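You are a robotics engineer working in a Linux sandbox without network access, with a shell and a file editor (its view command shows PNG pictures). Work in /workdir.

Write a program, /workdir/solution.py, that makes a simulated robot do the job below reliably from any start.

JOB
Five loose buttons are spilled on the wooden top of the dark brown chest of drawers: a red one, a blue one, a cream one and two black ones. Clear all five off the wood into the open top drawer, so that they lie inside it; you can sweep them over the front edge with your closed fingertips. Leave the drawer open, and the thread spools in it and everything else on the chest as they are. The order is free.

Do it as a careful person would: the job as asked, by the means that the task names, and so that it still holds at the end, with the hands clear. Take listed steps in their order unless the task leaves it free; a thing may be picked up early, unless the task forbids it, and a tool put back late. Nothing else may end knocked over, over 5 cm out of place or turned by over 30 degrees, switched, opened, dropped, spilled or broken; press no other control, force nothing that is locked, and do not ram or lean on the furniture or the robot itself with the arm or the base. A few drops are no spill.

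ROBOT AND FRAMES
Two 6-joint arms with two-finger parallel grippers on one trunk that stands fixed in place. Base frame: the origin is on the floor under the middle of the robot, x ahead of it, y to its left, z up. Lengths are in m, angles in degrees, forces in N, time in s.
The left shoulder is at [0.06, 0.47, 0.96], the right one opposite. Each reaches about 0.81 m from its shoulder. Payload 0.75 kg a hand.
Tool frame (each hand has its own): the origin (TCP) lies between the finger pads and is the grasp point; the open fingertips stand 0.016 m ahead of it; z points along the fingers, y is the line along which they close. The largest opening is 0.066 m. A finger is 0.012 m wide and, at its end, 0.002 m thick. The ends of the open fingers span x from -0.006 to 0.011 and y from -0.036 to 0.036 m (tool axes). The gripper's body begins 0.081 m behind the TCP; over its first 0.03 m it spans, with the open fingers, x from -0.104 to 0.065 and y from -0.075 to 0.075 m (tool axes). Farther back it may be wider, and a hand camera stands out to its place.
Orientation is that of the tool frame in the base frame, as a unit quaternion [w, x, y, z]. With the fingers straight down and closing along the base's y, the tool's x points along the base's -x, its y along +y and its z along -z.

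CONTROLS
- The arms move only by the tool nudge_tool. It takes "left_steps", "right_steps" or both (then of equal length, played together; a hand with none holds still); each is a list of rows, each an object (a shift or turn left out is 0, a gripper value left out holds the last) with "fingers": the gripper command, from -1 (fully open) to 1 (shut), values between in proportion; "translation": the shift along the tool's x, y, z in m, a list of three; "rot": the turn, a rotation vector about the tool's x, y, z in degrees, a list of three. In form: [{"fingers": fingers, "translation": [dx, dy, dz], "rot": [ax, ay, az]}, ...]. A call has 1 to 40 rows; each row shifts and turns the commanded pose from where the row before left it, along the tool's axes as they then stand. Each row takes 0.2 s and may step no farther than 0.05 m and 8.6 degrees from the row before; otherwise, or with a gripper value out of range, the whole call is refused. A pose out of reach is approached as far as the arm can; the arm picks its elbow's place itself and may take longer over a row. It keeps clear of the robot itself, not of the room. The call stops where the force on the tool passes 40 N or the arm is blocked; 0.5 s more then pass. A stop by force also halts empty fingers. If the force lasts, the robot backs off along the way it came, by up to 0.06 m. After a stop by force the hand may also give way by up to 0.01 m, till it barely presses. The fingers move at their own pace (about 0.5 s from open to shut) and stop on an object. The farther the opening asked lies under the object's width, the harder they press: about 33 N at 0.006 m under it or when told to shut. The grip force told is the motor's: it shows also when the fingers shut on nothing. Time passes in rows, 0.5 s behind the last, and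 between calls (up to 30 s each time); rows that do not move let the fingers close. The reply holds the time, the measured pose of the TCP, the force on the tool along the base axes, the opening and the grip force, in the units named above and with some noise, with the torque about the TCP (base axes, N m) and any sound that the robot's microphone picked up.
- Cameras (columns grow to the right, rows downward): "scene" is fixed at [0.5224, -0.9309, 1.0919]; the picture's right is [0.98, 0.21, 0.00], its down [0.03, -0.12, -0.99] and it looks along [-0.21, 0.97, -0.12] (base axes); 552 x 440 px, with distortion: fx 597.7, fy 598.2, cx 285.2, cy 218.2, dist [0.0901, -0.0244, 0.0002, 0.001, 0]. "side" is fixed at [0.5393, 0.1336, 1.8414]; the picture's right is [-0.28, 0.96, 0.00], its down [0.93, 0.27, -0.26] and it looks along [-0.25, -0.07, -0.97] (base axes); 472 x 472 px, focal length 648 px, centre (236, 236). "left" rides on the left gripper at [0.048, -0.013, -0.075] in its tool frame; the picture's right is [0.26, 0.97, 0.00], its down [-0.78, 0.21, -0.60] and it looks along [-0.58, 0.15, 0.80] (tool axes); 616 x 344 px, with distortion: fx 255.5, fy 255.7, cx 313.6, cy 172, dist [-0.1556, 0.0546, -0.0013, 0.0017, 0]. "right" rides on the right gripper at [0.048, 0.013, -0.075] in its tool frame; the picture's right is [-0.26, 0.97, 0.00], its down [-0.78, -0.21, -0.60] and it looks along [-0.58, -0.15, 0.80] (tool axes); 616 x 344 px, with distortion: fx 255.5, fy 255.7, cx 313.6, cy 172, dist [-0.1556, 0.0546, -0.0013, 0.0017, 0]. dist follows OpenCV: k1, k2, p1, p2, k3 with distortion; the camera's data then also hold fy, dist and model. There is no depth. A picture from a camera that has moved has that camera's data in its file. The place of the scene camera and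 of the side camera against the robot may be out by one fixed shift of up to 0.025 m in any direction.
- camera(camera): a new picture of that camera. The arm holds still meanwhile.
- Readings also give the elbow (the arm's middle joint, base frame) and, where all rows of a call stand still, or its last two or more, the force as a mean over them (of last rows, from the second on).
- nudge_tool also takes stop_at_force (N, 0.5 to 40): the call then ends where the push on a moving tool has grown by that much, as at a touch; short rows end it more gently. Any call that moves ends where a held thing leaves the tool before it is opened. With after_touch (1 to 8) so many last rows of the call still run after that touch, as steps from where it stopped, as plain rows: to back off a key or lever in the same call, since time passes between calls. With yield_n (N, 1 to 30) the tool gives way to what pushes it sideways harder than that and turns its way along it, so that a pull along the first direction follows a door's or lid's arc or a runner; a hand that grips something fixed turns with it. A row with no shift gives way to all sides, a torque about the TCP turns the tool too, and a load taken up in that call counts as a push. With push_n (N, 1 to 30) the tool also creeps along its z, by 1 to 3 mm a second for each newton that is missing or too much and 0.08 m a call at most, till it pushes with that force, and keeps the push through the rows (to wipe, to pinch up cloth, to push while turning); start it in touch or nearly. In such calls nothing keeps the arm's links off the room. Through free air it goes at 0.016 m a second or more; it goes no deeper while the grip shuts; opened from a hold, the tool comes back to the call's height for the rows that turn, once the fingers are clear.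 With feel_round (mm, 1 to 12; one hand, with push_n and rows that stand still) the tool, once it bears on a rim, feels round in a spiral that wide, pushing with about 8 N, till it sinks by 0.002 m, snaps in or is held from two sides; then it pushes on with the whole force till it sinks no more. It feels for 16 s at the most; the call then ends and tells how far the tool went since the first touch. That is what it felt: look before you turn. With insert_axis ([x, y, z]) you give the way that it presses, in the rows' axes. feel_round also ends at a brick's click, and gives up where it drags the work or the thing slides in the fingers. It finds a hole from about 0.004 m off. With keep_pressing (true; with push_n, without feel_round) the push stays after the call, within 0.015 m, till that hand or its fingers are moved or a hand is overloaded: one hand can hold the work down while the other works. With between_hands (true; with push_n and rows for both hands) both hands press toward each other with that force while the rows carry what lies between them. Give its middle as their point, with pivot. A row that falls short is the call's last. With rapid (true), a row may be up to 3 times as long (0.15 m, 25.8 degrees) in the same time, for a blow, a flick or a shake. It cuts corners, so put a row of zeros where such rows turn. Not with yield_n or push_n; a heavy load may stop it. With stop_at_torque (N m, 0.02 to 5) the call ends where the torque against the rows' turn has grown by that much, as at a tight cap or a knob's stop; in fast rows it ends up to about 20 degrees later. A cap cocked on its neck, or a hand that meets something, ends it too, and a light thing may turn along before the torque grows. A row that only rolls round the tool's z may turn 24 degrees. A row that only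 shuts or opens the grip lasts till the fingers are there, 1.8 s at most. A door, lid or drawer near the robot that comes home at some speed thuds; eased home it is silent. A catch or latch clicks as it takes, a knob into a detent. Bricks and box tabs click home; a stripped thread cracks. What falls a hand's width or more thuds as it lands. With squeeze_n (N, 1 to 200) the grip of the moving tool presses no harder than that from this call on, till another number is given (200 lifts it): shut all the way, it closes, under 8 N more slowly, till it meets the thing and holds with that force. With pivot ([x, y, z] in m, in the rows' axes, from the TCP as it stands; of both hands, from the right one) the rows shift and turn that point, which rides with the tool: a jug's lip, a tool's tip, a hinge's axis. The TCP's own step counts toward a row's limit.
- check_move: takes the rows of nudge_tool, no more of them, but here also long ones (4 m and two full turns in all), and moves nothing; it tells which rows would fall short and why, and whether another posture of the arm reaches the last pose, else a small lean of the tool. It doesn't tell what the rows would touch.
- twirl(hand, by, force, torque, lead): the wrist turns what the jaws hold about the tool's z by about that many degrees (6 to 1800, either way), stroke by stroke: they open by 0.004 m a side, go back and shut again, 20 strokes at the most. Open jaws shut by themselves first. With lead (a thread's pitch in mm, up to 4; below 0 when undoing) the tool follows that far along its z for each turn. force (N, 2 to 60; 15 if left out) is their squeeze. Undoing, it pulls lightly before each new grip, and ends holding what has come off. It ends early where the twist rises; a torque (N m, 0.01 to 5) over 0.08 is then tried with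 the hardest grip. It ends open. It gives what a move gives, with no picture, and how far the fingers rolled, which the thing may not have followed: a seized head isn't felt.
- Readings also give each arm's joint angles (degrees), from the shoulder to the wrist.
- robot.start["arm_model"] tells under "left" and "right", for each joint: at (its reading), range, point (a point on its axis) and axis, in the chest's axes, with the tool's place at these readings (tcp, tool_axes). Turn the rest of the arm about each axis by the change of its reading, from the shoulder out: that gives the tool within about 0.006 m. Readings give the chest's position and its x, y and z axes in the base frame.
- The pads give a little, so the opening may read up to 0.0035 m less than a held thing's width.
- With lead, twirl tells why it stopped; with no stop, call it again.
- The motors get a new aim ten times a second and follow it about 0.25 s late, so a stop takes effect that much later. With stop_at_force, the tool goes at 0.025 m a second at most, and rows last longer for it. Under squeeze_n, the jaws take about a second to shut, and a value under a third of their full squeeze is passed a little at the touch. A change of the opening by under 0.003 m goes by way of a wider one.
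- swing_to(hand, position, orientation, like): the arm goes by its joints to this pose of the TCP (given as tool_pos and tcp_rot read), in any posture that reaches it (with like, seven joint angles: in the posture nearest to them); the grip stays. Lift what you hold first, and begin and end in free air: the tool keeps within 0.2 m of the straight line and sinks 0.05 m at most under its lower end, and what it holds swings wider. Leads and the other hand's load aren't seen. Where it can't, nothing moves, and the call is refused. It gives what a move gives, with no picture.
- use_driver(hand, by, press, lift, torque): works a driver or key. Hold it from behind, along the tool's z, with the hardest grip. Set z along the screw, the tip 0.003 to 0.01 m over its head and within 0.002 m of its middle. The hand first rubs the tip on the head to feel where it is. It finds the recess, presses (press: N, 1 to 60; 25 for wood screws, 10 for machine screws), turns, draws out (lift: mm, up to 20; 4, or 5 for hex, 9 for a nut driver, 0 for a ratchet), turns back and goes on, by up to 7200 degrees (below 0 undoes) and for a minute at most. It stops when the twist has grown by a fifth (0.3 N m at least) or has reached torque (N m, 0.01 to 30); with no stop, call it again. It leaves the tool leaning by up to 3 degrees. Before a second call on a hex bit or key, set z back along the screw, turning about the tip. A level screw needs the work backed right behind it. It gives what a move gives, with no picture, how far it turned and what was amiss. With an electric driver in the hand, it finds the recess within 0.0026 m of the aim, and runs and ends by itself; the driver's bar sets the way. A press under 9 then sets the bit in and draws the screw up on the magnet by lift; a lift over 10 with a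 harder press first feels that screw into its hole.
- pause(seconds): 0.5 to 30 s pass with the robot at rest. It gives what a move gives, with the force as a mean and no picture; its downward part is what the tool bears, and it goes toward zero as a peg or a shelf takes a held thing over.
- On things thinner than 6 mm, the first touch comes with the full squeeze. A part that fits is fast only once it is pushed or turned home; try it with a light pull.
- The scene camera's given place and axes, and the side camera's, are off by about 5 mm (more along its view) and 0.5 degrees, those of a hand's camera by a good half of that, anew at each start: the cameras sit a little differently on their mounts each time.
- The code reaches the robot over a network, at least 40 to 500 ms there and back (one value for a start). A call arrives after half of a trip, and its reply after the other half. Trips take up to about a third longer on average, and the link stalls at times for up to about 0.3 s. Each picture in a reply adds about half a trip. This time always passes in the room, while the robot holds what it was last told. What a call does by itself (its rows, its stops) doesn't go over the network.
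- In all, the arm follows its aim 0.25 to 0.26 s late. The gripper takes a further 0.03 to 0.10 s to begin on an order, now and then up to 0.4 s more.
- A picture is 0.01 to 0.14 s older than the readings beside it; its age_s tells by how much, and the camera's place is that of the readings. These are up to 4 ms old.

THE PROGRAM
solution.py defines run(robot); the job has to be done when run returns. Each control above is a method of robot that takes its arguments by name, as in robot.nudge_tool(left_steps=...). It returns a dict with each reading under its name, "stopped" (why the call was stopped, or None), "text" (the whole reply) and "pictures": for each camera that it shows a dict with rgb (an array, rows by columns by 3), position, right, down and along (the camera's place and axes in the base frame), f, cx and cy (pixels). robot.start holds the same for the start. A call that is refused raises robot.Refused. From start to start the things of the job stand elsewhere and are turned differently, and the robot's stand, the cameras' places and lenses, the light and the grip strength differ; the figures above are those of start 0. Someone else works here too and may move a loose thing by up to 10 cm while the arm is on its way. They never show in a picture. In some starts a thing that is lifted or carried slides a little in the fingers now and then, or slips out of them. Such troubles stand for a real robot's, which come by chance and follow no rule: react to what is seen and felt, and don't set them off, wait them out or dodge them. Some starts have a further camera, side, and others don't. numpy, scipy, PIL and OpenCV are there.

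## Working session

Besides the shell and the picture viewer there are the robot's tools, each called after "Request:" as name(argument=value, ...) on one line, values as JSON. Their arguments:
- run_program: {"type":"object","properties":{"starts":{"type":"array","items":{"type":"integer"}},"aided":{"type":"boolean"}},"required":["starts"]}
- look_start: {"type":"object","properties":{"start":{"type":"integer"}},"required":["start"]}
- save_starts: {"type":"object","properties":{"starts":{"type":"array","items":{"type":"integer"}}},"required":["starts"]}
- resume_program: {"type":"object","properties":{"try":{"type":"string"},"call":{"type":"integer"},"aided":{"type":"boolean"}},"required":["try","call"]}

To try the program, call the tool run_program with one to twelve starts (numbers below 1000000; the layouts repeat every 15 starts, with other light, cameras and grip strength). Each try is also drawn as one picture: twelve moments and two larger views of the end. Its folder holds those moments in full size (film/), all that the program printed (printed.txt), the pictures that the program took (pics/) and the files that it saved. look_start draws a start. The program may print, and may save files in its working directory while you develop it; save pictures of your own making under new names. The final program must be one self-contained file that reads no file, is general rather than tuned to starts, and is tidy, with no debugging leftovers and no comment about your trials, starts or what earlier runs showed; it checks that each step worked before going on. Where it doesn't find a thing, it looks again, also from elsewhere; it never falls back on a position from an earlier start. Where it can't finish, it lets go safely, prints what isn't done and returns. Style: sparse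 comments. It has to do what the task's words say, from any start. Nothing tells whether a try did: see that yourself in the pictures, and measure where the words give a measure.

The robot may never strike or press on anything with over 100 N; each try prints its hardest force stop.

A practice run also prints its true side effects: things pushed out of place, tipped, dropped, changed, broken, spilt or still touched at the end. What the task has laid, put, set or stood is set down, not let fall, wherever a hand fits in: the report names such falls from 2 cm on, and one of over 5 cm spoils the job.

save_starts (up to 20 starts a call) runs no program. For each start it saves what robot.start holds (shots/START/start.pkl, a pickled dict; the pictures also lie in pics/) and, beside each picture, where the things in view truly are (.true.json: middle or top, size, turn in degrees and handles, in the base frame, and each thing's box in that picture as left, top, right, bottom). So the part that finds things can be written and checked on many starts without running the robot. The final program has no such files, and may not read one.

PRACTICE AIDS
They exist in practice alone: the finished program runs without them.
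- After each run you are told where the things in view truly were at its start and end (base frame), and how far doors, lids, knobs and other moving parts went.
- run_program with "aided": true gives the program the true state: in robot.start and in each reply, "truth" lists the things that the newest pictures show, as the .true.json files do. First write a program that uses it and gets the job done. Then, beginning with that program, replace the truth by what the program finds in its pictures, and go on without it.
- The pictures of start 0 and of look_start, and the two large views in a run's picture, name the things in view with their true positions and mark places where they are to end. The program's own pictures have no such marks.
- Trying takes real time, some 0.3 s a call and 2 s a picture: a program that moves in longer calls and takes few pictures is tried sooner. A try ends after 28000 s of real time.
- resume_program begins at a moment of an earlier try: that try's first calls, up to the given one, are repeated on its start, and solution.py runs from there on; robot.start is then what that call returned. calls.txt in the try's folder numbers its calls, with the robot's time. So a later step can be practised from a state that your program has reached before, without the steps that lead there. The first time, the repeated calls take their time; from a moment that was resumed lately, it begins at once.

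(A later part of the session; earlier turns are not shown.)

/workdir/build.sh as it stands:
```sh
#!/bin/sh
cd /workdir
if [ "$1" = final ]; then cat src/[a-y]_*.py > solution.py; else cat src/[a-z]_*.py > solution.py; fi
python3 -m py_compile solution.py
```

Request:
run_program(starts=[1005,1006,1007,1008,1009,1010,1011,1012,1013,1014,1015,1016], aided=false)

```text
start 1005: the program ran to its end; ended at 409 s after 241 calls; force stops 0; side effects: none; picture: runs/018_start1005/film.png
truly, at the start (base frame, m): button middle [0.427, -0.089, 0.862], turned 151.0 degrees; top chest drawer inside top [0.427, 0.0, 0.643], turned -90.0 degrees; button middle [0.482, 0.1, 0.862], turned -56.0 degrees; button middle [0.485, -0.094, 0.862], turned -110.0 degrees; button middle [0.409, 0.101, 0.862], turned -102.0 degrees; button middle [0.479, 0.263, 0.862], turned -5.0 degrees; kettle switch middle [0.523, 0.213, 0.898], turned to 0.0 degrees (shut 0.0, open 14.0); yellow rag middle [0.493, -0.242, 0.863], its own corners [[0.404, -0.17, 0.863], [0.422, -0.327, 0.863], [0.578, -0.312, 0.866], [0.561, -0.156, 0.863]], 100% lying open; kettle lid middle [0.621, 0.265, 1.075], turned to -0.0 degrees (shut 0.0, open 82.0); kettle middle [0.62, 0.237, 0.974], turned -90.0 degrees; kettle base middle [0.62, 0.268, 0.871], turned -90.0 degrees; lid middle [0.65, -0.12, 0.974], turned -90.0 degrees; yerba jar middle [0.65, -0.12, 0.919], turned -90.0 degrees; top chest drawer middle [0.364, 0.0, 0.691], slid to 0.18 (shut 0.0, open 0.343); thread spool middle [0.367, -0.17, 0.665], turned -120.0 degrees; mug middle [0.68, 0.032, 0.907], turned -90.0 degrees
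truly, at the end (base frame, m): button middle [0.372, -0.02, 0.644], turned 123.0 degrees; top chest drawer inside top [0.427, 0.0, 0.643], turned -90.0 degrees; button middle [0.372, 0.101, 0.644], turned -47.0 degrees; button middle [0.32, -0.023, 0.644], turned 43.0 degrees; button middle [0.307, 0.106, 0.644], turned -60.0 degrees; button middle [0.273, 0.297, 0.644], turned -5.0 degrees; yellow rag middle [0.493, -0.242, 0.863], its own corners [[0.404, -0.17, 0.863], [0.422, -0.327, 0.863], [0.578, -0.312, 0.866], [0.561, -0.156, 0.863]], 100% lying open; kettle lid middle [0.621, 0.265, 1.075], turned to -0.0 degrees (shut 0.0, open 82.0); kettle switch middle [0.523, 0.213, 0.898], turned to 0.0 degrees (shut 0.0, open 14.0); kettle middle [0.62, 0.237, 0.974], turned -90.0 degrees
truly, parts that move: kettle switch turns from 0 (shut) to 14 (open) degrees: 0 at the start, 0 to 0 on the way, 0 at the end; kettle lid turns from 0 (shut) to 82 (open) degrees: -0 at the start, -0 to -0 on the way, -0 at the end; top chest drawer slides from 0 (shut) to 343 (open) mm: 180 at the start, 180 to 180 on the way, 180 at the end; desk lamp switch slides from 0 (shut) to 2 (open) mm: -0 at the start, -0 to -0 on the way, -0 at the end
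All five buttons are swept into the drawer.

start 1006: the program ran to its end; ended at 432 s after 292 calls; force stops 0; side effects: none; picture: runs/018_start1006/film.png
truly, at the start (base frame, m): button middle [0.449, -0.022, 0.862], turned 164.0 degrees; top chest drawer inside top [0.427, 0.05, 0.643], turned -90.0 degrees; button middle [0.474, -0.058, 0.862], turned 13.0 degrees; button middle [0.517, 0.1, 0.862], turned 49.0 degrees; button middle [0.477, 0.0, 0.862], turned -109.0 degrees; button middle [0.478, 0.111, 0.862], turned 128.0 degrees; kettle switch middle [0.524, 0.262, 0.898], turned to 0.0 degrees (shut 0.0, open 14.0); yellow rag middle [0.493, -0.192, 0.863], its own corners [[0.404, -0.12, 0.863], [0.422, -0.277, 0.863], [0.578, -0.262, 0.866], [0.561, -0.106, 0.863]], 100% lying open; kettle middle [0.62, 0.286, 0.974], turned -90.0 degrees; kettle lid middle [0.621, 0.314, 1.075], turned to -0.0 degrees (shut 0.0, open 82.0); kettle base middle [0.62, 0.318, 0.871], turned -90.0 degrees; lid middle [0.65, -0.07, 0.974], turned -90.0 degrees; yerba jar middle [0.65, -0.07, 0.919], turned -90.0 degrees; mug middle [0.68, 0.082, 0.907], turned -90.0 degrees; top chest drawer middle [0.364, 0.05, 0.691], slid to 0.18 (shut 0.0, open 0.343); thread spool middle [0.367, -0.12, 0.665], turned -120.0 degrees
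truly, at the end (base frame, m): button middle [0.282, 0.018, 0.644], turned 13.0 degrees; top chest drawer inside top [0.427, 0.05, 0.643], turned -90.0 degrees; button middle [0.357, 0.025, 0.644], turned -136.0 degrees; button middle [0.264, 0.095, 0.647], turned 142.0 degrees; button middle [0.354, 0.034, 0.648], turned -120.0 degrees; button middle [0.279, 0.098, 0.644], turned 147.0 degrees; kettle switch middle [0.524, 0.262, 0.898], turned to 0.0 degrees (shut 0.0, open 14.0); kettle lid middle [0.621, 0.314, 1.075], turned to -0.0 degrees (shut 0.0, open 82.0); yellow rag middle [0.493, -0.192, 0.863], its own corners [[0.404, -0.12, 0.863], [0.422, -0.277, 0.863], [0.578, -0.262, 0.866], [0.561, -0.106, 0.863]], 100% lying open; kettle middle [0.62, 0.286, 0.974], turned -90.0 degrees
truly, parts that move: kettle switch turns from 0 (shut) to 14 (open) degrees: 0 at the start, 0 to 0 on the way, 0 at the end; kettle lid turns from 0 (shut) to 82 (open) degrees: -0 at the start, -0 to -0 on the way, -0 at the end; top chest drawer slides from 0 (shut) to 343 (open) mm: 180 at the start, 180 to 180 on the way, 180 at the end; desk lamp switch slides from 0 (shut) to 2 (open) mm: -0 at the start, -0 to -0 on the way, -0 at the end
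All five buttons are swept into the drawer.

start 1007: the program ran to its end; ended at 472 s after 292 calls; force stops 0; side effects: none; picture: runs/018_start1007/film.png
truly, at the start (base frame, m): button middle [0.476, -0.086, 0.862], turned 156.0 degrees; top chest drawer inside top [0.427, 0.05, 0.643], turned -90.0 degrees; button middle [0.399, -0.015, 0.862], turned 146.0 degrees; button middle [0.464, 0.016, 0.862], turned -42.0 degrees; button middle [0.425, 0.059, 0.862], turned -177.0 degrees; button middle [0.569, 0.185, 0.862], turned 32.0 degrees; kettle switch middle [0.524, 0.262, 0.898], turned to 0.0 degrees (shut 0.0, open 14.0); kettle lid middle [0.621, 0.314, 1.075], turned to -0.0 degrees (shut 0.0, open 82.0); top chest drawer middle [0.364, 0.05, 0.691], slid to 0.18 (shut 0.0, open 0.343); kettle middle [0.62, 0.286, 0.974], turned -90.0 degrees; lid middle [0.65, -0.07, 0.974], turned -90.0 degrees; yellow rag middle [0.493, -0.192, 0.863], its own corners [[0.404, -0.12, 0.863], [0.422, -0.277, 0.863], [0.578, -0.262, 0.866], [0.561, -0.106, 0.863]], 100% lying open; mug middle [0.68, 0.082, 0.907], turned -90.0 degrees
truly, at the end (base frame, m): button middle [0.363, 0.033, 0.648], turned 151.0 degrees; top chest drawer inside top [0.427, 0.05, 0.643], turned -90.0 degrees; button middle [0.366, -0.007, 0.644], turned 132.0 degrees; button middle [0.352, 0.037, 0.644], turned 10.0 degrees; button middle [0.306, 0.059, 0.644], turned 179.0 degrees; button middle [0.283, 0.089, 0.644], turned 18.0 degrees; kettle switch middle [0.524, 0.262, 0.898], turned to 0.0 degrees (shut 0.0, open 14.0); kettle lid middle [0.621, 0.314, 1.075], turned to -0.0 degrees (shut 0.0, open 82.0); kettle middle [0.62, 0.286, 0.974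], turned -90.0 degrees; yellow rag middle [0.493, -0.192, 0.863], its own corners [[0.404, -0.12, 0.863], [0.422, -0.277, 0.863], [0.578, -0.262, 0.866], [0.561, -0.106, 0.863]], 100% lying open
truly, parts that move: kettle switch turns from 0 (shut) to 14 (open) degrees: 0 at the start, 0 to 0 on the way, 0 at the end; kettle lid turns from 0 (shut) to 82 (open) degrees: -0 at the start, -0 to -0 on the way, -0 at the end; top chest drawer slides from 0 (shut) to 343 (open) mm: 180 at the start, 180 to 180 on the way, 180 at the end; desk lamp switch slides from 0 (shut) to 2 (open) mm: -0 at the start, -0 to -0 on the way, -0 at the end
All five buttons are swept into the drawer.

start 1008: the program ran to its end; ended at 313 s after 218 calls; force stops 0; side effects: none; picture: runs/018_start1008/film.png
truly, at the start (base frame, m): button middle [0.562, -0.07, 0.862], turned 136.0 degrees; top chest drawer inside top [0.427, 0.0, 0.643], turned -90.0 degrees; button middle [0.526, -0.026, 0.862], turned -131.0 degrees; button middle [0.506, 0.078, 0.862], turned -61.0 degrees; button middle [0.408, 0.082, 0.862], turned 122.0 degrees; button middle [0.456, 0.176, 0.862], turned -34.0 degrees; kettle switch middle [0.523, 0.213, 0.898], turned to 0.0 degrees (shut 0.0, open 14.0); kettle lid middle [0.621, 0.265, 1.075], turned to -0.0 degrees (shut 0.0, open 82.0); kettle middle [0.62, 0.237, 0.974], turned -90.0 degrees; kettle base middle [0.62, 0.268, 0.871], turned -90.0 degrees; thread spool middle [0.387, 0.21, 0.665], turned 95.0 degrees; mug middle [0.68, 0.032, 0.907], turned -90.0 degrees; top chest drawer middle [0.364, 0.0, 0.691], slid to 0.18 (shut 0.0, open 0.343); lid middle [0.65, -0.12, 0.974], turned -90.0 degrees
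truly, at the end (base frame, m): button middle [0.383, 0.012, 0.644], turned 50.0 degrees; top chest drawer inside top [0.427, 0.0, 0.643], turned -90.0 degrees; button middle [0.582, -0.113, 0.644], turned -43.0 degrees; button middle [0.377, 0.073, 0.647], turned -79.0 degrees; button middle [0.39, 0.08, 0.644], turned 116.0 degrees; button middle [0.369, 0.119, 0.644], turned -146.0 degrees; yellow rag middle [0.493, -0.242, 0.863], its own corners [[0.404, -0.17, 0.863], [0.422, -0.327, 0.863], [0.578, -0.312, 0.866], [0.561, -0.156, 0.863]], 100% lying open; kettle lid middle [0.621, 0.265, 1.075], turned to -0.0 degrees (shut 0.0, open 82.0); kettle switch middle [0.523, 0.213, 0.898], turned to 0.0 degrees (shut 0.0, open 14.0)
truly, parts that move: kettle switch turns from 0 (shut) to 14 (open) degrees: 0 at the start, 0 to 0 on the way, 0 at the end; kettle lid turns from 0 (shut) to 82 (open) degrees: -0 at the start, -0 to -0 on the way, -0 at the end; top chest drawer slides from 0 (shut) to 343 (open) mm: 180 at the start, 180 to 180 on the way, 180 at the end; desk lamp switch slides from 0 (shut) to 2 (open) mm: -0 at the start, -0 to -0 on the way, -0 at the end
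All five buttons are swept into the drawer.

start 1009: the program ran to its end; ended at 360 s after 260 calls; force stops 0; side effects: none; picture: runs/018_start1009/film.png
truly, at the start (base frame, m): button middle [0.535, -0.029, 0.862], turned 143.0 degrees; top chest drawer inside top [0.427, 0.1, 0.643], turned -90.0 degrees; button middle [0.525, 0.162, 0.862], turned 14.0 degrees; button middle [0.403, 0.226, 0.862], turned 57.0 degrees; button middle [0.491, 0.228, 0.862], turned -85.0 degrees; button middle [0.457, 0.334, 0.862], turned 58.0 degrees; kettle switch middle [0.523, 0.313, 0.898], turned to 0.0 degrees (shut 0.0, open 14.0); kettle lid middle [0.621, 0.365, 1.075], turned to -0.0 degrees (shut 0.0, open 82.0); kettle middle [0.62, 0.337, 0.974], turned -90.0 degrees; kettle base middle [0.62, 0.368, 0.871], turned -90.0 degrees; mug middle [0.68, 0.132, 0.907], turned -90.0 degrees; thread spool middle [0.387, 0.31, 0.665], turned 95.0 degrees
truly, at the end (base frame, m): button middle [0.393, 0.12, 0.644], turned 11.0 degrees; top chest drawer inside top [0.427, 0.1, 0.643], turned -90.0 degrees; button middle [0.29, 0.143, 0.644], turned 159.0 degrees; button middle [0.307, 0.218, 0.644], turned 44.0 degrees; button middle [0.354, 0.172, 0.644], turned 25.0 degrees; button middle [0.268, 0.386, 0.654], turned -100.0 degrees; kettle switch middle [0.523, 0.313, 0.898], turned to 0.0 degrees (shut 0.0, open 14.0); kettle lid middle [0.621, 0.365, 1.075], turned to -0.0 degrees (shut 0.0, open 82.0); kettle middle [0.62, 0.337, 0.974], turned -90.0 degrees; kettle base middle [0.62, 0.368, 0.871], turned -90.0 degrees
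truly, parts that move: kettle switch turns from 0 (shut) to 14 (open) degrees: 0 at the start, 0 to 0 on the way, 0 at the end; kettle lid turns from 0 (shut) to 82 (open) degrees: -0 at the start, -0 to -0 on the way, -0 at the end; top chest drawer slides from 0 (shut) to 343 (open) mm: 180 at the start, 180 to 180 on the way, 180 at the end; desk lamp switch slides from 0 (shut) to 2 (open) mm: -0 at the start, -0 to -0 on the way, -0 at the end
All five buttons are swept into the drawer.

start 1010: the program ran to its end; ended at 426 s after 295 calls; force stops 0; side effects: none; picture: runs/018_start1010/film.png
truly, at the start (base frame, m): button middle [0.512, 0.052, 0.862], turned -142.0 degrees; top chest drawer inside top [0.477, 0.05, 0.643], turned -90.0 degrees; button middle [0.504, -0.058, 0.862], turned -161.0 degrees; button middle [0.576, 0.129, 0.862], turned -128.0 degrees; button middle [0.528, 0.279, 0.862], turned 27.0 degrees; button middle [0.54, 0.204, 0.862], turned 48.0 degrees; kettle switch middle [0.574, 0.262, 0.898], turned to 0.0 degrees (shut 0.0, open 14.0); kettle lid middle [0.671, 0.314, 1.075], turned to -0.0 degrees (shut 0.0, open 82.0); kettle middle [0.67, 0.286, 0.974], turned -90.0 degrees; yellow rag middle [0.543, -0.192, 0.863], its own corners [[0.454, -0.12, 0.863], [0.472, -0.277, 0.863], [0.628, -0.262, 0.866], [0.611, -0.106, 0.863]], 100% lying open; kettle base middle [0.67, 0.318, 0.871], turned -90.0 degrees; thread spool middle [0.437, 0.26, 0.665], turned 95.0 degrees; top chest drawer middle [0.414, 0.05, 0.691], slid to 0.18 (shut 0.0, open 0.343); mug middle [0.73, 0.082, 0.907], turned -90.0 degrees; lid middle [0.7, -0.07, 0.974], turned -90.0 degrees; thread spool middle [0.417, -0.12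, 0.665], turned -120.0 degrees
truly, at the end (base frame, m): button middle [0.42, -0.013, 0.644], turned -146.0 degrees; top chest drawer inside top [0.477, 0.05, 0.643], turned -90.0 degrees; button middle [0.402, -0.036, 0.644], turned -135.0 degrees; button middle [0.402, 0.141, 0.644], turned -52.0 degrees; button middle [0.337, 0.344, 0.644], turned 152.0 degrees; button middle [0.617, 0.149, 0.644], turned 41.0 degrees; kettle switch middle [0.574, 0.262, 0.898], turned to 0.0 degrees (shut 0.0, open 14.0); kettle lid middle [0.671, 0.314, 1.075], turned to -0.0 degrees (shut 0.0, open 82.0)
truly, parts that move: kettle switch turns from 0 (shut) to 14 (open) degrees: 0 at the start, 0 to 0 on the way, 0 at the end; kettle lid turns from 0 (shut) to 82 (open) degrees: -0 at the start, -0 to -0 on the way, -0 at the end; top chest drawer slides from 0 (shut) to 343 (open) mm: 180 at the start, 180 to 180 on the way, 180 at the end; desk lamp switch slides from 0 (shut) to 2 (open) mm: -0 at the start, -0 to -0 on the way, -0 at the end
All five buttons are swept into the drawer.

start 1011: the program ran to its end; ended at 332 s after 229 calls; force stops 0; side effects: none; picture: runs/018_start1011/film.png
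truly, at the start (base frame, m): button middle [0.431, -0.047, 0.862], turned -171.0 degrees; top chest drawer inside top [0.427, 0.05, 0.643], turned -90.0 degrees; button middle [0.554, -0.069, 0.862], turned 173.0 degrees; button middle [0.463, 0.167, 0.862], turned 27.0 degrees; button middle [0.459, 0.04, 0.862], turned 41.0 degrees; button middle [0.448, 0.307, 0.862], turned -153.0 degrees; kettle switch middle [0.523, 0.263, 0.898], turned to 0.0 degrees (shut 0.0, open 14.0); yellow rag middle [0.493, -0.192, 0.863], its own corners [[0.404, -0.12, 0.863], [0.422, -0.277, 0.863], [0.578, -0.262, 0.866], [0.561, -0.106, 0.863]], 100% lying open; kettle lid middle [0.621, 0.315, 1.075], turned to -0.0 degrees (shut 0.0, open 82.0); lid middle [0.65, -0.07, 0.974], turned -90.0 degrees; kettle middle [0.62, 0.287, 0.974], turned -90.0 degrees; yerba jar middle [0.65, -0.07, 0.919], turned -90.0 degrees; top chest drawer middle [0.364, 0.05, 0.691], slid to 0.18 (shut 0.0, open 0.343); thread spool middle [0.367, -0.12, 0.665], turned -120.0 degrees; kettle base middle [0.62, 0.318, 0.871], turned -90.0 degrees; mug middle [0.68, 0.082, 0.907], turned -90.0 degrees
truly, at the end (base frame, m): button middle [0.334, 0.004, 0.644], turned -20.0 degrees; top chest drawer inside top [0.427, 0.05, 0.643], turned -90.0 degrees; button middle [0.356, 0.014, 0.644], turned 171.0 degrees; button middle [0.353, 0.136, 0.644], turned 35.0 degrees; button middle [0.384, 0.041, 0.644], turned 38.0 degrees; button middle [0.39, 0.328, 0.644], turned -141.0 degrees; kettle switch middle [0.523, 0.263, 0.898], turned to 0.0 degrees (shut 0.0, open 14.0); kettle lid middle [0.621, 0.315, 1.075], turned to -0.0 degrees (shut 0.0, open 82.0); kettle middle [0.62, 0.287, 0.974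], turned -90.0 degrees; yellow rag middle [0.493, -0.192, 0.863], its own corners [[0.404, -0.12, 0.863], [0.422, -0.277, 0.863], [0.578, -0.262, 0.866], [0.561, -0.106, 0.863]], 100% lying open
truly, parts that move: kettle switch turns from 0 (shut) to 14 (open) degrees: 0 at the start, 0 to 0 on the way, 0 at the end; kettle lid turns from 0 (shut) to 82 (open) degrees: -0 at the start, -0 to -0 on the way, -0 at the end; top chest drawer slides from 0 (shut) to 343 (open) mm: 180 at the start, 180 to 180 on the way, 180 at the end; desk lamp switch slides from 0 (shut) to 2 (open) mm: -0 at the start, -0 to -0 on the way, -0 at the end
All five buttons are swept into the drawer.

start 1012: the program ran to its end; ended at 497 s after 320 calls; force stops 0; side effects: none; picture: runs/018_start1012/film.png
truly, at the start (base frame, m): button middle [0.565, -0.057, 0.862], turned 31.0 degrees; top chest drawer inside top [0.427, 0.0, 0.643], turned -90.0 degrees; button middle [0.517, -0.091, 0.862], turned 64.0 degrees; button middle [0.423, -0.03, 0.862], turned -21.0 degrees; button middle [0.504, -0.032, 0.862], turned -72.0 degrees; button middle [0.407, 0.023, 0.862], turned -114.0 degrees; yellow rag middle [0.493, -0.242, 0.863], its own corners [[0.404, -0.17, 0.863], [0.422, -0.327, 0.863], [0.578, -0.312, 0.866], [0.561, -0.156, 0.863]], 100% lying open; kettle switch middle [0.523, 0.213, 0.898], turned to 0.0 degrees (shut 0.0, open 14.0); lid middle [0.65, -0.12, 0.974], turned -90.0 degrees; yerba jar middle [0.65, -0.12, 0.919], turned -90.0 degrees; kettle lid middle [0.621, 0.265, 1.075], turned to -0.0 degrees (shut 0.0, open 82.0); desk lamp middle [0.651, -0.37, 1.088], turned -90.0 degrees; top chest drawer middle [0.364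, 0.0, 0.691], slid to 0.18 (shut 0.0, open 0.343); kettle middle [0.62, 0.237, 0.974], turned -90.0 degrees; thread spool middle [0.367, -0.17, 0.665], turned -120.0 degrees; thread spool middle [0.387, 0.21, 0.665], turned 95.0 degrees
truly, at the end (base frame, m): button middle [0.354, 0.038, 0.644], turned 47.0 degrees; top chest drawer inside top [0.427, 0.0, 0.643], turned -90.0 degrees; button middle [0.356, -0.07, 0.644], turned 122.0 degrees; button middle [0.352, -0.028, 0.644], turned -12.0 degrees; button middle [0.467, 0.045, 0.644], turned -112.0 degrees; button middle [0.328, 0.012, 0.644], turned 139.0 degrees; yellow rag middle [0.493, -0.242, 0.863], its own corners [[0.404, -0.17, 0.863], [0.422, -0.327, 0.863], [0.578, -0.312, 0.866], [0.561, -0.156, 0.863]], 100% lying open; kettle lid middle [0.621, 0.265, 1.075], turned to -0.0 degrees (shut 0.0, open 82.0); kettle switch middle [0.523, 0.213, 0.898], turned to 0.0 degrees (shut 0.0, open 14.0)
truly, parts that move: kettle switch turns from 0 (shut) to 14 (open) degrees: 0 at the start, 0 to 0 on the way, 0 at the end; kettle lid turns from 0 (shut) to 82 (open) degrees: -0 at the start, -0 to -0 on the way, -0 at the end; top chest drawer slides from 0 (shut) to 343 (open) mm: 180 at the start, 180 to 180 on the way, 180 at the end; desk lamp switch slides from 0 (shut) to 2 (open) mm: -0 at the start, -0 to -0 on the way, -0 at the end
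The fingertips found nothing to rest on.
All five buttons are swept into the drawer.

start 1013: the program ran to its end; ended at 305 s after 231 calls; force stops 0; side effects: none; picture: runs/018_start1013/film.png
truly, at the start (base frame, m): button middle [0.431, 0.084, 0.862], turned 26.0 degrees; top chest drawer inside top [0.427, 0.1, 0.643], turned -90.0 degrees; button middle [0.496, -0.02, 0.862], turned -26.0 degrees; button middle [0.536, 0.186, 0.862], turned 25.0 degrees; button middle [0.587, 0.124, 0.862], turned 79.0 degrees; button middle [0.425, 0.219, 0.862], turned -58.0 degrees; yellow rag middle [0.493, -0.142, 0.863], its own corners [[0.404, -0.07, 0.863], [0.422, -0.227, 0.863], [0.578, -0.212, 0.866], [0.561, -0.056, 0.863]], 100% lying open; lid middle [0.65, -0.02, 0.974], turned -90.0 degrees; yerba jar middle [0.65, -0.02, 0.919], turned -90.0 degrees; kettle switch middle [0.524, 0.312, 0.898], turned to 0.0 degrees (shut 0.0, open 14.0); kettle lid middle [0.621, 0.364, 1.075], turned to -0.0 degrees (shut 0.0, open 82.0); thread spool middle [0.367, -0.07, 0.665], turned -120.0 degrees; top chest drawer middle [0.364, 0.1, 0.691], slid to 0.18 (shut 0.0, open 0.343); desk lamp middle [0.651, -0.27, 1.088], turned -90.0 degrees; kettle middle [0.62, 0.336, 0.974], turned -90.0 degrees; thread spool middle [0.457, 0.04, 0.665], turned 78.0 degrees
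truly, at the end (base frame, m): button middle [0.39, 0.083, 0.644], turned 155.0 degrees; top chest drawer inside top [0.427, 0.1, 0.643], turned -90.0 degrees; button middle [0.27, 0.069, 0.644], turned -118.0 degrees; button middle [0.326, 0.157, 0.644], turned 74.0 degrees; button middle [0.469, -0.093, 0.644], turned -7.0 degrees; button middle [0.419, 0.138, 0.644], turned -116.0 degrees; kettle switch middle [0.524, 0.312, 0.898], turned to 0.0 degrees (shut 0.0, open 14.0); kettle lid middle [0.621, 0.364, 1.075], turned to -0.0 degrees (shut 0.0, open 82.0); kettle middle [0.62, 0.336, 0.974], turned -90.0 degrees; kettle base middle [0.62, 0.368, 0.871], turned -90.0 degrees
truly, parts that move: kettle switch turns from 0 (shut) to 14 (open) degrees: 0 at the start, 0 to 0 on the way, 0 at the end; kettle lid turns from 0 (shut) to 82 (open) degrees: -0 at the start, -0 to -0 on the way, -0 at the end; top chest drawer slides from 0 (shut) to 343 (open) mm: 180 at the start, 180 to 180 on the way, 180 at the end; desk lamp switch slides from 0 (shut) to 2 (open) mm: -0 at the start, -0 to -0 on the way, -0 at the end
All five buttons are swept into the drawer.

start 1014: the simulator could not run this start; take another

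start 1015: the simulator could not run this start; take another

start 1016: the program ran to its end; ended at 382 s after 240 calls; force stops 0; side effects: none; picture: runs/018_start1016/film.png
truly, at the start (base frame, m): button middle [0.495, 0.019, 0.862], turned -150.0 degrees; top chest drawer inside top [0.427, 0.1, 0.643], turned -90.0 degrees; button middle [0.419, -0.021, 0.862], turned -40.0 degrees; button middle [0.451, 0.184, 0.862], turned -173.0 degrees; button middle [0.608, 0.134, 0.862], turned -79.0 degrees; button middle [0.503, 0.323, 0.862], turned 42.0 degrees; kettle switch middle [0.524, 0.312, 0.898], turned to 0.0 degrees (shut 0.0, open 14.0); kettle middle [0.62, 0.336, 0.974], turned -90.0 degrees; kettle lid middle [0.621, 0.364, 1.075], turned to -0.0 degrees (shut 0.0, open 82.0); kettle base middle [0.62, 0.368, 0.871], turned -90.0 degrees; mug middle [0.68, 0.132, 0.907], turned -90.0 degrees; thread spool middle [0.387, 0.31, 0.665], turned 95.0 degrees; top chest drawer middle [0.364, 0.1, 0.691], slid to 0.18 (shut 0.0, open 0.343); lid middle [0.65, -0.02, 0.974], turned -90.0 degrees; yerba jar middle [0.65, -0.02, 0.919], turned -90.0 degrees; kettle base cord middle [0.786, 0.228, 0.883]
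truly, at the end (base frame, m): button middle [0.272, 0.032, 0.644], turned -129.0 degrees; top chest drawer inside top [0.427, 0.1, 0.643], turned -90.0 degrees; button middle [0.357, 0.021, 0.644], turned -37.0 degrees; button middle [0.386, 0.172, 0.644], turned -132.0 degrees; button middle [0.348, 0.123, 0.644], turned -63.0 degrees; button middle [0.381, 0.387, 0.644], turned 34.0 degrees; kettle switch middle [0.524, 0.312, 0.898], turned to 0.0 degrees (shut 0.0, open 14.0); kettle lid middle [0.621, 0.364, 1.075], turned to -0.0 degrees (shut 0.0, open 82.0); kettle middle [0.62, 0.336, 0.974], turned -90.0 degrees; kettle base middle [0.62, 0.368, 0.871], turned -90.0 degrees
truly, parts that move: kettle switch turns from 0 (shut) to 14 (open) degrees: 0 at the start, 0 to 0 on the way, 0 at the end; kettle lid turns from 0 (shut) to 82 (open) degrees: -0 at the start, -0 to -0 on the way, -0 at the end; top chest drawer slides from 0 (shut) to 343 (open) mm: 180 at the start, 180 to 180 on the way, 180 at the end; desk lamp switch slides from 0 (shut) to 2 (open) mm: -0 at the start, -0 to -0 on the way, -0 at the end
All five buttons are swept into the drawer.
```

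```bash
cd /workdir && cp solution.py final_v1.py && ./build.sh
```

```text
(no output)
```

Request:
run_program(starts=[1012], aided=true)

```text
start 1012: the program ran to its end; ended at 348 s after 250 calls; force stops 0; side effects: none; picture: runs/019_start1012/film.png
truly, at the start (base frame, m): button middle [0.565, -0.057, 0.862], turned 31.0 degrees; top chest drawer inside top [0.427, 0.0, 0.643], turned -90.0 degrees; button middle [0.517, -0.091, 0.862], turned 64.0 degrees; button middle [0.423, -0.03, 0.862], turned -21.0 degrees; button middle [0.504, -0.032, 0.862], turned -72.0 degrees; button middle [0.407, 0.023, 0.862], turned -114.0 degrees; yellow rag middle [0.493, -0.242, 0.863], its own corners [[0.404, -0.17, 0.863], [0.422, -0.327, 0.863], [0.578, -0.312, 0.866], [0.561, -0.156, 0.863]], 100% lying open; kettle switch middle [0.523, 0.213, 0.898], turned to 0.0 degrees (shut 0.0, open 14.0); lid middle [0.65, -0.12, 0.974], turned -90.0 degrees; yerba jar middle [0.65, -0.12, 0.919], turned -90.0 degrees; kettle lid middle [0.621, 0.265, 1.075], turned to -0.0 degrees (shut 0.0, open 82.0); desk lamp middle [0.651, -0.37, 1.088], turned -90.0 degrees; top chest drawer middle [0.364, 0.0, 0.691], slid to 0.18 (shut 0.0, open 0.343); kettle middle [0.62, 0.237, 0.974], turned -90.0 degrees; thread spool middle [0.367, -0.17, 0.665], turned -120.0 degrees; thread spool middle [0.387, 0.21, 0.665], turned 95.0 degrees
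truly, at the end (base frame, m): button middle [0.286, -0.007, 0.644], turned 71.0 degrees; top chest drawer inside top [0.427, 0.0, 0.643], turned -90.0 degrees; button middle [0.462, -0.022, 0.644], turned 123.0 degrees; button middle [0.365, -0.011, 0.644], turned -21.0 degrees; button middle [0.35, 0.01, 0.644], turned 39.0 degrees; button middle [0.373, 0.036, 0.644], turned -9.0 degrees; yellow rag middle [0.493, -0.242, 0.863], its own corners [[0.404, -0.17, 0.863], [0.422, -0.327, 0.863], [0.578, -0.312, 0.866], [0.561, -0.156, 0.863]], 100% lying open; kettle lid middle [0.621, 0.265, 1.075], turned to -0.0 degrees (shut 0.0, open 82.0); kettle switch middle [0.523, 0.213, 0.898], turned to 0.0 degrees (shut 0.0, open 14.0)
truly, parts that move: kettle switch turns from 0 (shut) to 14 (open) degrees: 0 at the start, 0 to 0 on the way, 0 at the end; kettle lid turns from 0 (shut) to 82 (open) degrees: -0 at the start, -0 to -0 on the way, -0 at the end; top chest drawer slides from 0 (shut) to 343 (open) mm: 180 at the start, 180 to 180 on the way, 180 at the end; desk lamp switch slides from 0 (shut) to 2 (open) mm: -0 at the start, -0 to -0 on the way, -0 at the end
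All five buttons are swept into the drawer.
```

View /workdir/runs/018_start1012/film.png

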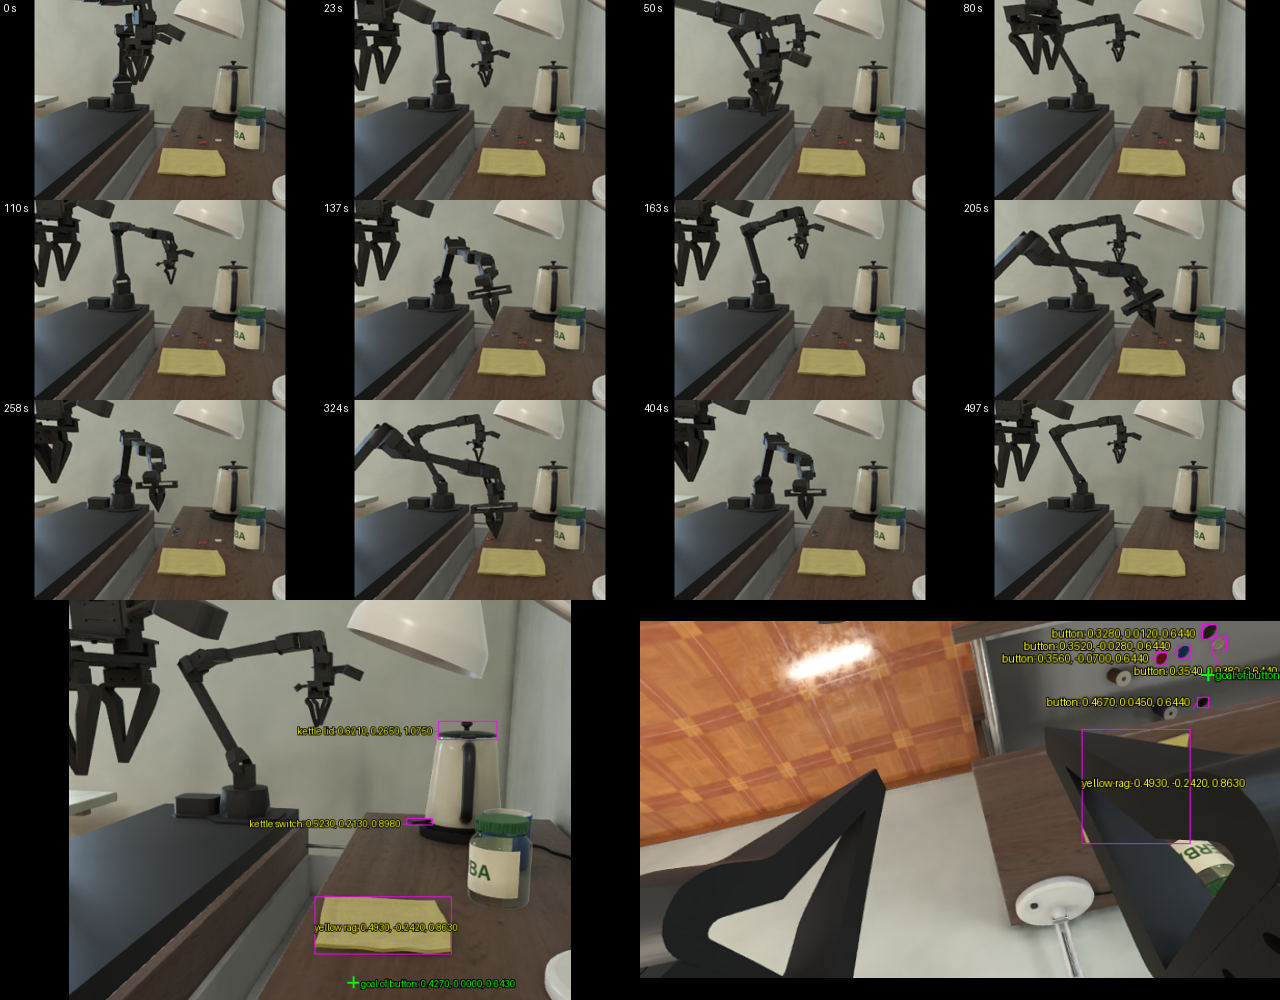

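```bash
cd /workdir && cut -c1-250 runs/019_start1012/log.txt; cat runs/018_start1012/calls.txt | awk '{printf "%s%s ", ($4=="camera"?"C":"n"), ($4=="camera"?"@"int($2):"")} END{print ""}' | fold -w 200
```

```text
SURVEY pic 16 z [858.3 388.5   0.2] [('black', '[406.6  25.9]', 0.88), ('black', '[504.  -28.4]', 0.88), ('blue', '[422.2 -26.6]', 0.84), ('cream', '[565.1 -53.9]', 0.79), ('red', '[516.7 -88.3]', 0.71)] [('[-2.1 -0.9 -2.2]', '[ 0.3  0.1 -0.3]'), ('[
PUSH [429.6  25.9] -> [378.5  25.9] 'right' [ 90.  18. 230.] [23.  0.] 
  sight pic 16 exp [406.6  25.9] got [403.6  26.9] tip [401.6  15.6 901.1] ('truth', '[407.  23. 862.]')
  down [426.6  26.9] aim [425.9  26.2 856.5] tip [427.9  25.8 859.8] offset [-0.3 -0.1 -2.2] -1,-2,17 0,1,9 1,-1,7 -2,-4,-0 1,-1,0 1,-1,0
  sight pic 17 exp [403.6  26.9] got [403.3  24.5] tip [427.9  25.8 859.8] ('truth', '[407.  23. 862.]')
  -> True black thud
DRAW [422.2 -26.6] -> [408.5 -10. ] 'right' [ 90.  12. 210.] [2.  3.3] 
  sight pic 18 exp [422.2 -26.6] got [419.8 -28.3] tip [417.2 -30.4 905.7] ('truth', '[423. -30. 862.]')
  down [421.8 -25. ] aim [421.4 -25.2 850.4] tip [425.3 -21.8 863.1] offset [-0.3 -0.1 -1.5] -1,1,22 3,2,12 -4,-1,6 -1,-3,8 2,1,10 1,1,6 2,2,6 2,2,4 2,2,1 2,2,0 3,3,0
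  sight pic 19 exp [419.8 -28.3] got [420.8 -27. ] tip [425.3 -21.8 863.1] ('truth', '[424. -29. 862.]')
  sight pic 20 exp [411.4  -9.3] got [409.5 -10.6] tip [401.8 -10.8 899. ] ('truth', '[413. -13. 862.]')
  -> True blue 
PUSH [432.5 -10.6] -> [378.5 -10.6] 'right' [ 90.  12. 230.] [23.  0.] 
  sight pic 21 exp [409.5 -10.6] got [408.9 -11.1] tip [405.2 -17.3 908.9] ('truth', '[413. -13. 862.]')
  down [431.9 -11.1] aim [431.9 -11.1 860.4] tip [431.8 -12.  859.2] offset [-0.3 -0.1 -5.9] -1,-1,15 1,-0,7 -3,-5,-2 -0,-1,0
  sight pic 22 exp [408.9 -11.1] got [409.3 -14.9] tip [431.8 -12.  859.2] ('truth', '[413. -13. 862.]')
  -> True blue thud
DRAW [504.  -28.4] -> [408.5   0. ] 'right' [ 90.  18. 230.] [2.  4.1] 
  sight pic 23 exp [504.  -28.4] got [498.6 -33.9] tip [495.4 -39.  900.6] ('truth', '[504. -32. 862.]')
  down [500.6 -29.8] aim [500.6 -29.8 860.9] tip [502.1 -30.1 863.8] offset [-0.3 -0.1 -5.6] -4,-1,15 6,2,16 -2,0,9 1,-0,6 3,2,6 -2,-4,-3 2,-0,0
  sight pic 24 exp [498.6 -33.9] got [498.9 -33.3] tip [502.1 -30.1 863.8] ('truth', '[504. -32. 862.]')
  sight pic 25 exp [464.8 -26.2] got [464.6 -24.6] tip [456.7 -34.3 891.9] ('truth', '[470. -24. 862.]')
  -> True black 
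DRAW [464.6 -24.6] -> [408.5   0. ] 'right' [ 90.  12. 230.] [1.9 3.9] 
  sight pic 26 exp [464.6 -24.6] got [465.9 -25.1] tip [458.8 -29.3 900.7] ('truth', '[470. -24. 862.]')
  down [467.8 -21.2] aim [467.4 -21.7 860.4] tip [469.2 -23.3 863.2] offset [-0.3 -0.1 -0.5] 0,1,26 2,3,18 -0,-1,15 -1,-2,8 2,-0,8 -1,-3,1 -0,-3,0 0,-3,0 1,-2,0
  sight pic 27 exp [465.9 -25.1] got [468.8 -21.1] tip [469.2 -23.3 863.2] ('truth', '[472. -23. 862.]')
  sight pic 28 exp [468.8 -21.1] got [468.2 -22.6] tip [461.2 -31.8 890.3] ('truth', '[471. -25. 862.]')
  down [470.1 -18.7] aim [469.7 -19.2 861. ] tip [470.8 -16.9 863.2] offset [-0.3 -0.1 -0.7] 3,5,30 0,-2,9 1,0,13 -1,-0,7 2,3,6 -1,-0,0 -0,0,0 1,2,0
  sight pic 29 exp [468.2 -22.6] got [468.6 -21.3] tip [470.8 -16.9 863.2] ('truth', '[472. -23. 862.]')
  sight pic 30 exp [410.9  -0.5] got [411.1  -1.5] tip [407.1  -3.6 894.3] ('truth', '[415.  -4. 862.]')
  -> True black 
PUSH [434.1  -1.5] -> [378.5  -1.5] 'right' [ 90.  12. 230.] [23.  0.] 
  sight pic 31 exp [411.1  -1.5] got [411.1  -1.5] tip [403.9  -6.5 904.5] ('truth', '[415.  -4. 862.]')
  down [434.1  -1.5] aim [433.7  -2.  852.8] tip [434.4  -1.2 859.2] offset [-0.3 -0.1 -1.5] 0,-3,17 1,2,12 -1,-2,7 1,-1,12 2,2,10 -0,-2,4 1,1,3 0,0,0 0,0,0 0,0,0
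  sight pic 32 exp [411.1  -1.5] got [411.6  -2.2] tip [434.4  -1.2 859.2] ('truth', '[415.  -4. 862.]')
  -> True black thud
DRAW [516.7 -88.3] -> [408.5 -10. ] 'right' [ 90.  18. 190.] [2.1 2.1] 
  sight pic 33 exp [516.7 -88.3] got [513.9 -88.7] tip [504.9 -90.2 900.7] ('truth', '[517. -91. 862.]')
  down [516.  -86.6] aim [515.2 -86.7 851.1] tip [516.6 -84.1 863.1] offset [-0.3 -0.1 -2. ] 3,1,17 -1,-3,9 -1,2,9 -3,-3,6 1,0,9 -1,1,5 1,3,4 0,2,1 1,2,0 1,2,0
  sight pic 34 exp [513.9 -88.7] got [514.3 -89.2] tip [516.6 -84.1 863.1] ('truth', '[518. -91. 862.]')
  sight pic 35 exp [411.7 -10.1] got [412.2 -13.2] tip [399.1  -9.5 898.7] ('truth', '[416. -16. 862.]')
  -> True red 
PUSH [435.2 -13.2] -> [378.5 -13.2] 'right' [ 90.  12. 230.] [23.  0.] 
  sight pic 36 exp [412.2 -13.2] got [412.2 -15.5] tip [407.8 -17.3 908.8] ('truth', '[416. -16. 862.]')
  down [435.2 -15.5] aim [434.8 -15.9 853.9] tip [435.1 -14.4 859.2] offset [-0.3 -0.1 -1.5] -0,-1,20 0,-2,10 1,2,9 -1,-0,4 -1,0,0 -0,1,-0 -0,1,0
  sight pic 37 exp [412.2 -15.5] got [412.7 -16.1] tip [435.1 -14.4 859.2] ('truth', '[416. -16. 862.]')
  -> True red thud
DRAW [565.1 -53.9] -> [408.5   0. ] 'right' [120.  30. 190.] [ 3.5 -2.5] 
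  sight pic 38 exp [565.1 -53.9] got [563.5 -52.3] tip [544.2 -58.2 897.4] ('truth', '[565. -57. 862.]')
  down [566.9 -54.8] aim [566.9 -54.8 854.7] tip [570.3 -55.3 864.1] offset [-0.3 -0.1 -8.5] -3,-1,13 -4,2,3 -7,-2,-1 -9,-1,-0 6,1,8 -8,-1,-4 3,-0,0
  sight pic 39 exp [563.5 -52.3] got [559.5 -56.3] tip [570.3 -55.3 864.1] ('truth', '[563. -57. 862.]')
  sight pic 40 exp [559.5 -56.3] got [558.4 -55.3] tip [540.8 -59.4 897.6] ('truth', '[563. -57. 862.]')
  down [561.9 -57.8] aim [560.3 -58.  858.4] tip [562.5 -56.6 864.1] offset [-0.3 -0.1 -3.8] 9,0,34 3,-0,15 4,2,13 4,1,11 4,1,8 3,1,5 0,1,0 1,1,0 1,1,0
  sight pic 41 exp [558.4 -55.3] got [562.1 -55. ] tip [562.5 -56.6 864.1] ('truth', '[564. -56. 862.]')
  sight pic 42 exp [409.2   0.2] got [411.7   0.8] tip [389.7  -4.6 893.1] ('truth', '[415.  -4. 862.]')
  -> True cream 
PUSH [434.7   0.8] -> [378.5   0.8] 'right' [ 90.  12. 230.] [23.  0.] 
  sight pic 43 exp [411.7   0.8] got [410.8  -3.8] tip [409.5  -6.3 902.4] ('truth', '[415.  -4. 862.]')
  down [433.8  -3.8] aim [433.4  -4.3 852.5] tip [433.5  -4.9 859.2] offset [-0.3 -0.1 -1.8] -1,2,22 -0,-1,11 1,0,9 2,1,7 2,1,5 -0,-1,-0 -0,-1,0 -0,-1,0
  sight pic 44 exp [410.8  -3.8] got [411.8  -4.1] tip [433.5  -4.9 859.2] ('truth', '[415.  -4. 862.]')
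  -> True cream thud
SURVEY pic 55 z [858.3 388.5   0.2] [] [('[-2.1 -0.9 -2.2]', '[ 0.5  0.1 -0.2]'), ('[-1.9  1.  -1.4]', '[-0.4 -0.1  1. ]')]
n n C@6 n C@9 n C@11 n C@14 n C@16 n C@19 n C@23 n C@28 n n C@33 n C@36 n C@38 n C@40 n C@43 n C@46 n C@50 n C@54 n n n C@70 n n n C@79 n C@82 n C@84 n C@87 n C@89 n n C@94 n C@97 n C@99 n C@101 n C@1
04 n n n C@115 n n n n n n n n C@126 n C@128 n n n n C@133 n C@135 n n n n n n n n n n n n n n n n n n C@162 n C@165 n C@168 n C@170 n C@173 n n C@178 n C@181 n C@183 n C@185 n C@188 n n n n C@204 n n
 n n n n n C@212 n n n C@218 n n n n n C@227 n n n n n n n C@235 n n n n n C@244 n n n n n C@259 n n n n n n n n n C@271 n n n n n n n n C@293 n n n n n n n n C@303 n n n n C@311 n n n C@317 n n n n n
 n n n C@327 n n n n n n n n C@343 n n n n n n n n C@352 n C@355 n n n n n n n n C@364 n n n n n n C@376 n n n n C@389 n n n n n n n C@398 n n n n n C@408 n n n n n n n n C@418 n n n n n n C@437 n n n
 n n n n n n n n C@450 n n n n n C@463 n C@466 n C@469 n C@471 n C@473 n n n C@481 n C@483 n C@486 n C@488 n C@491 n 
```

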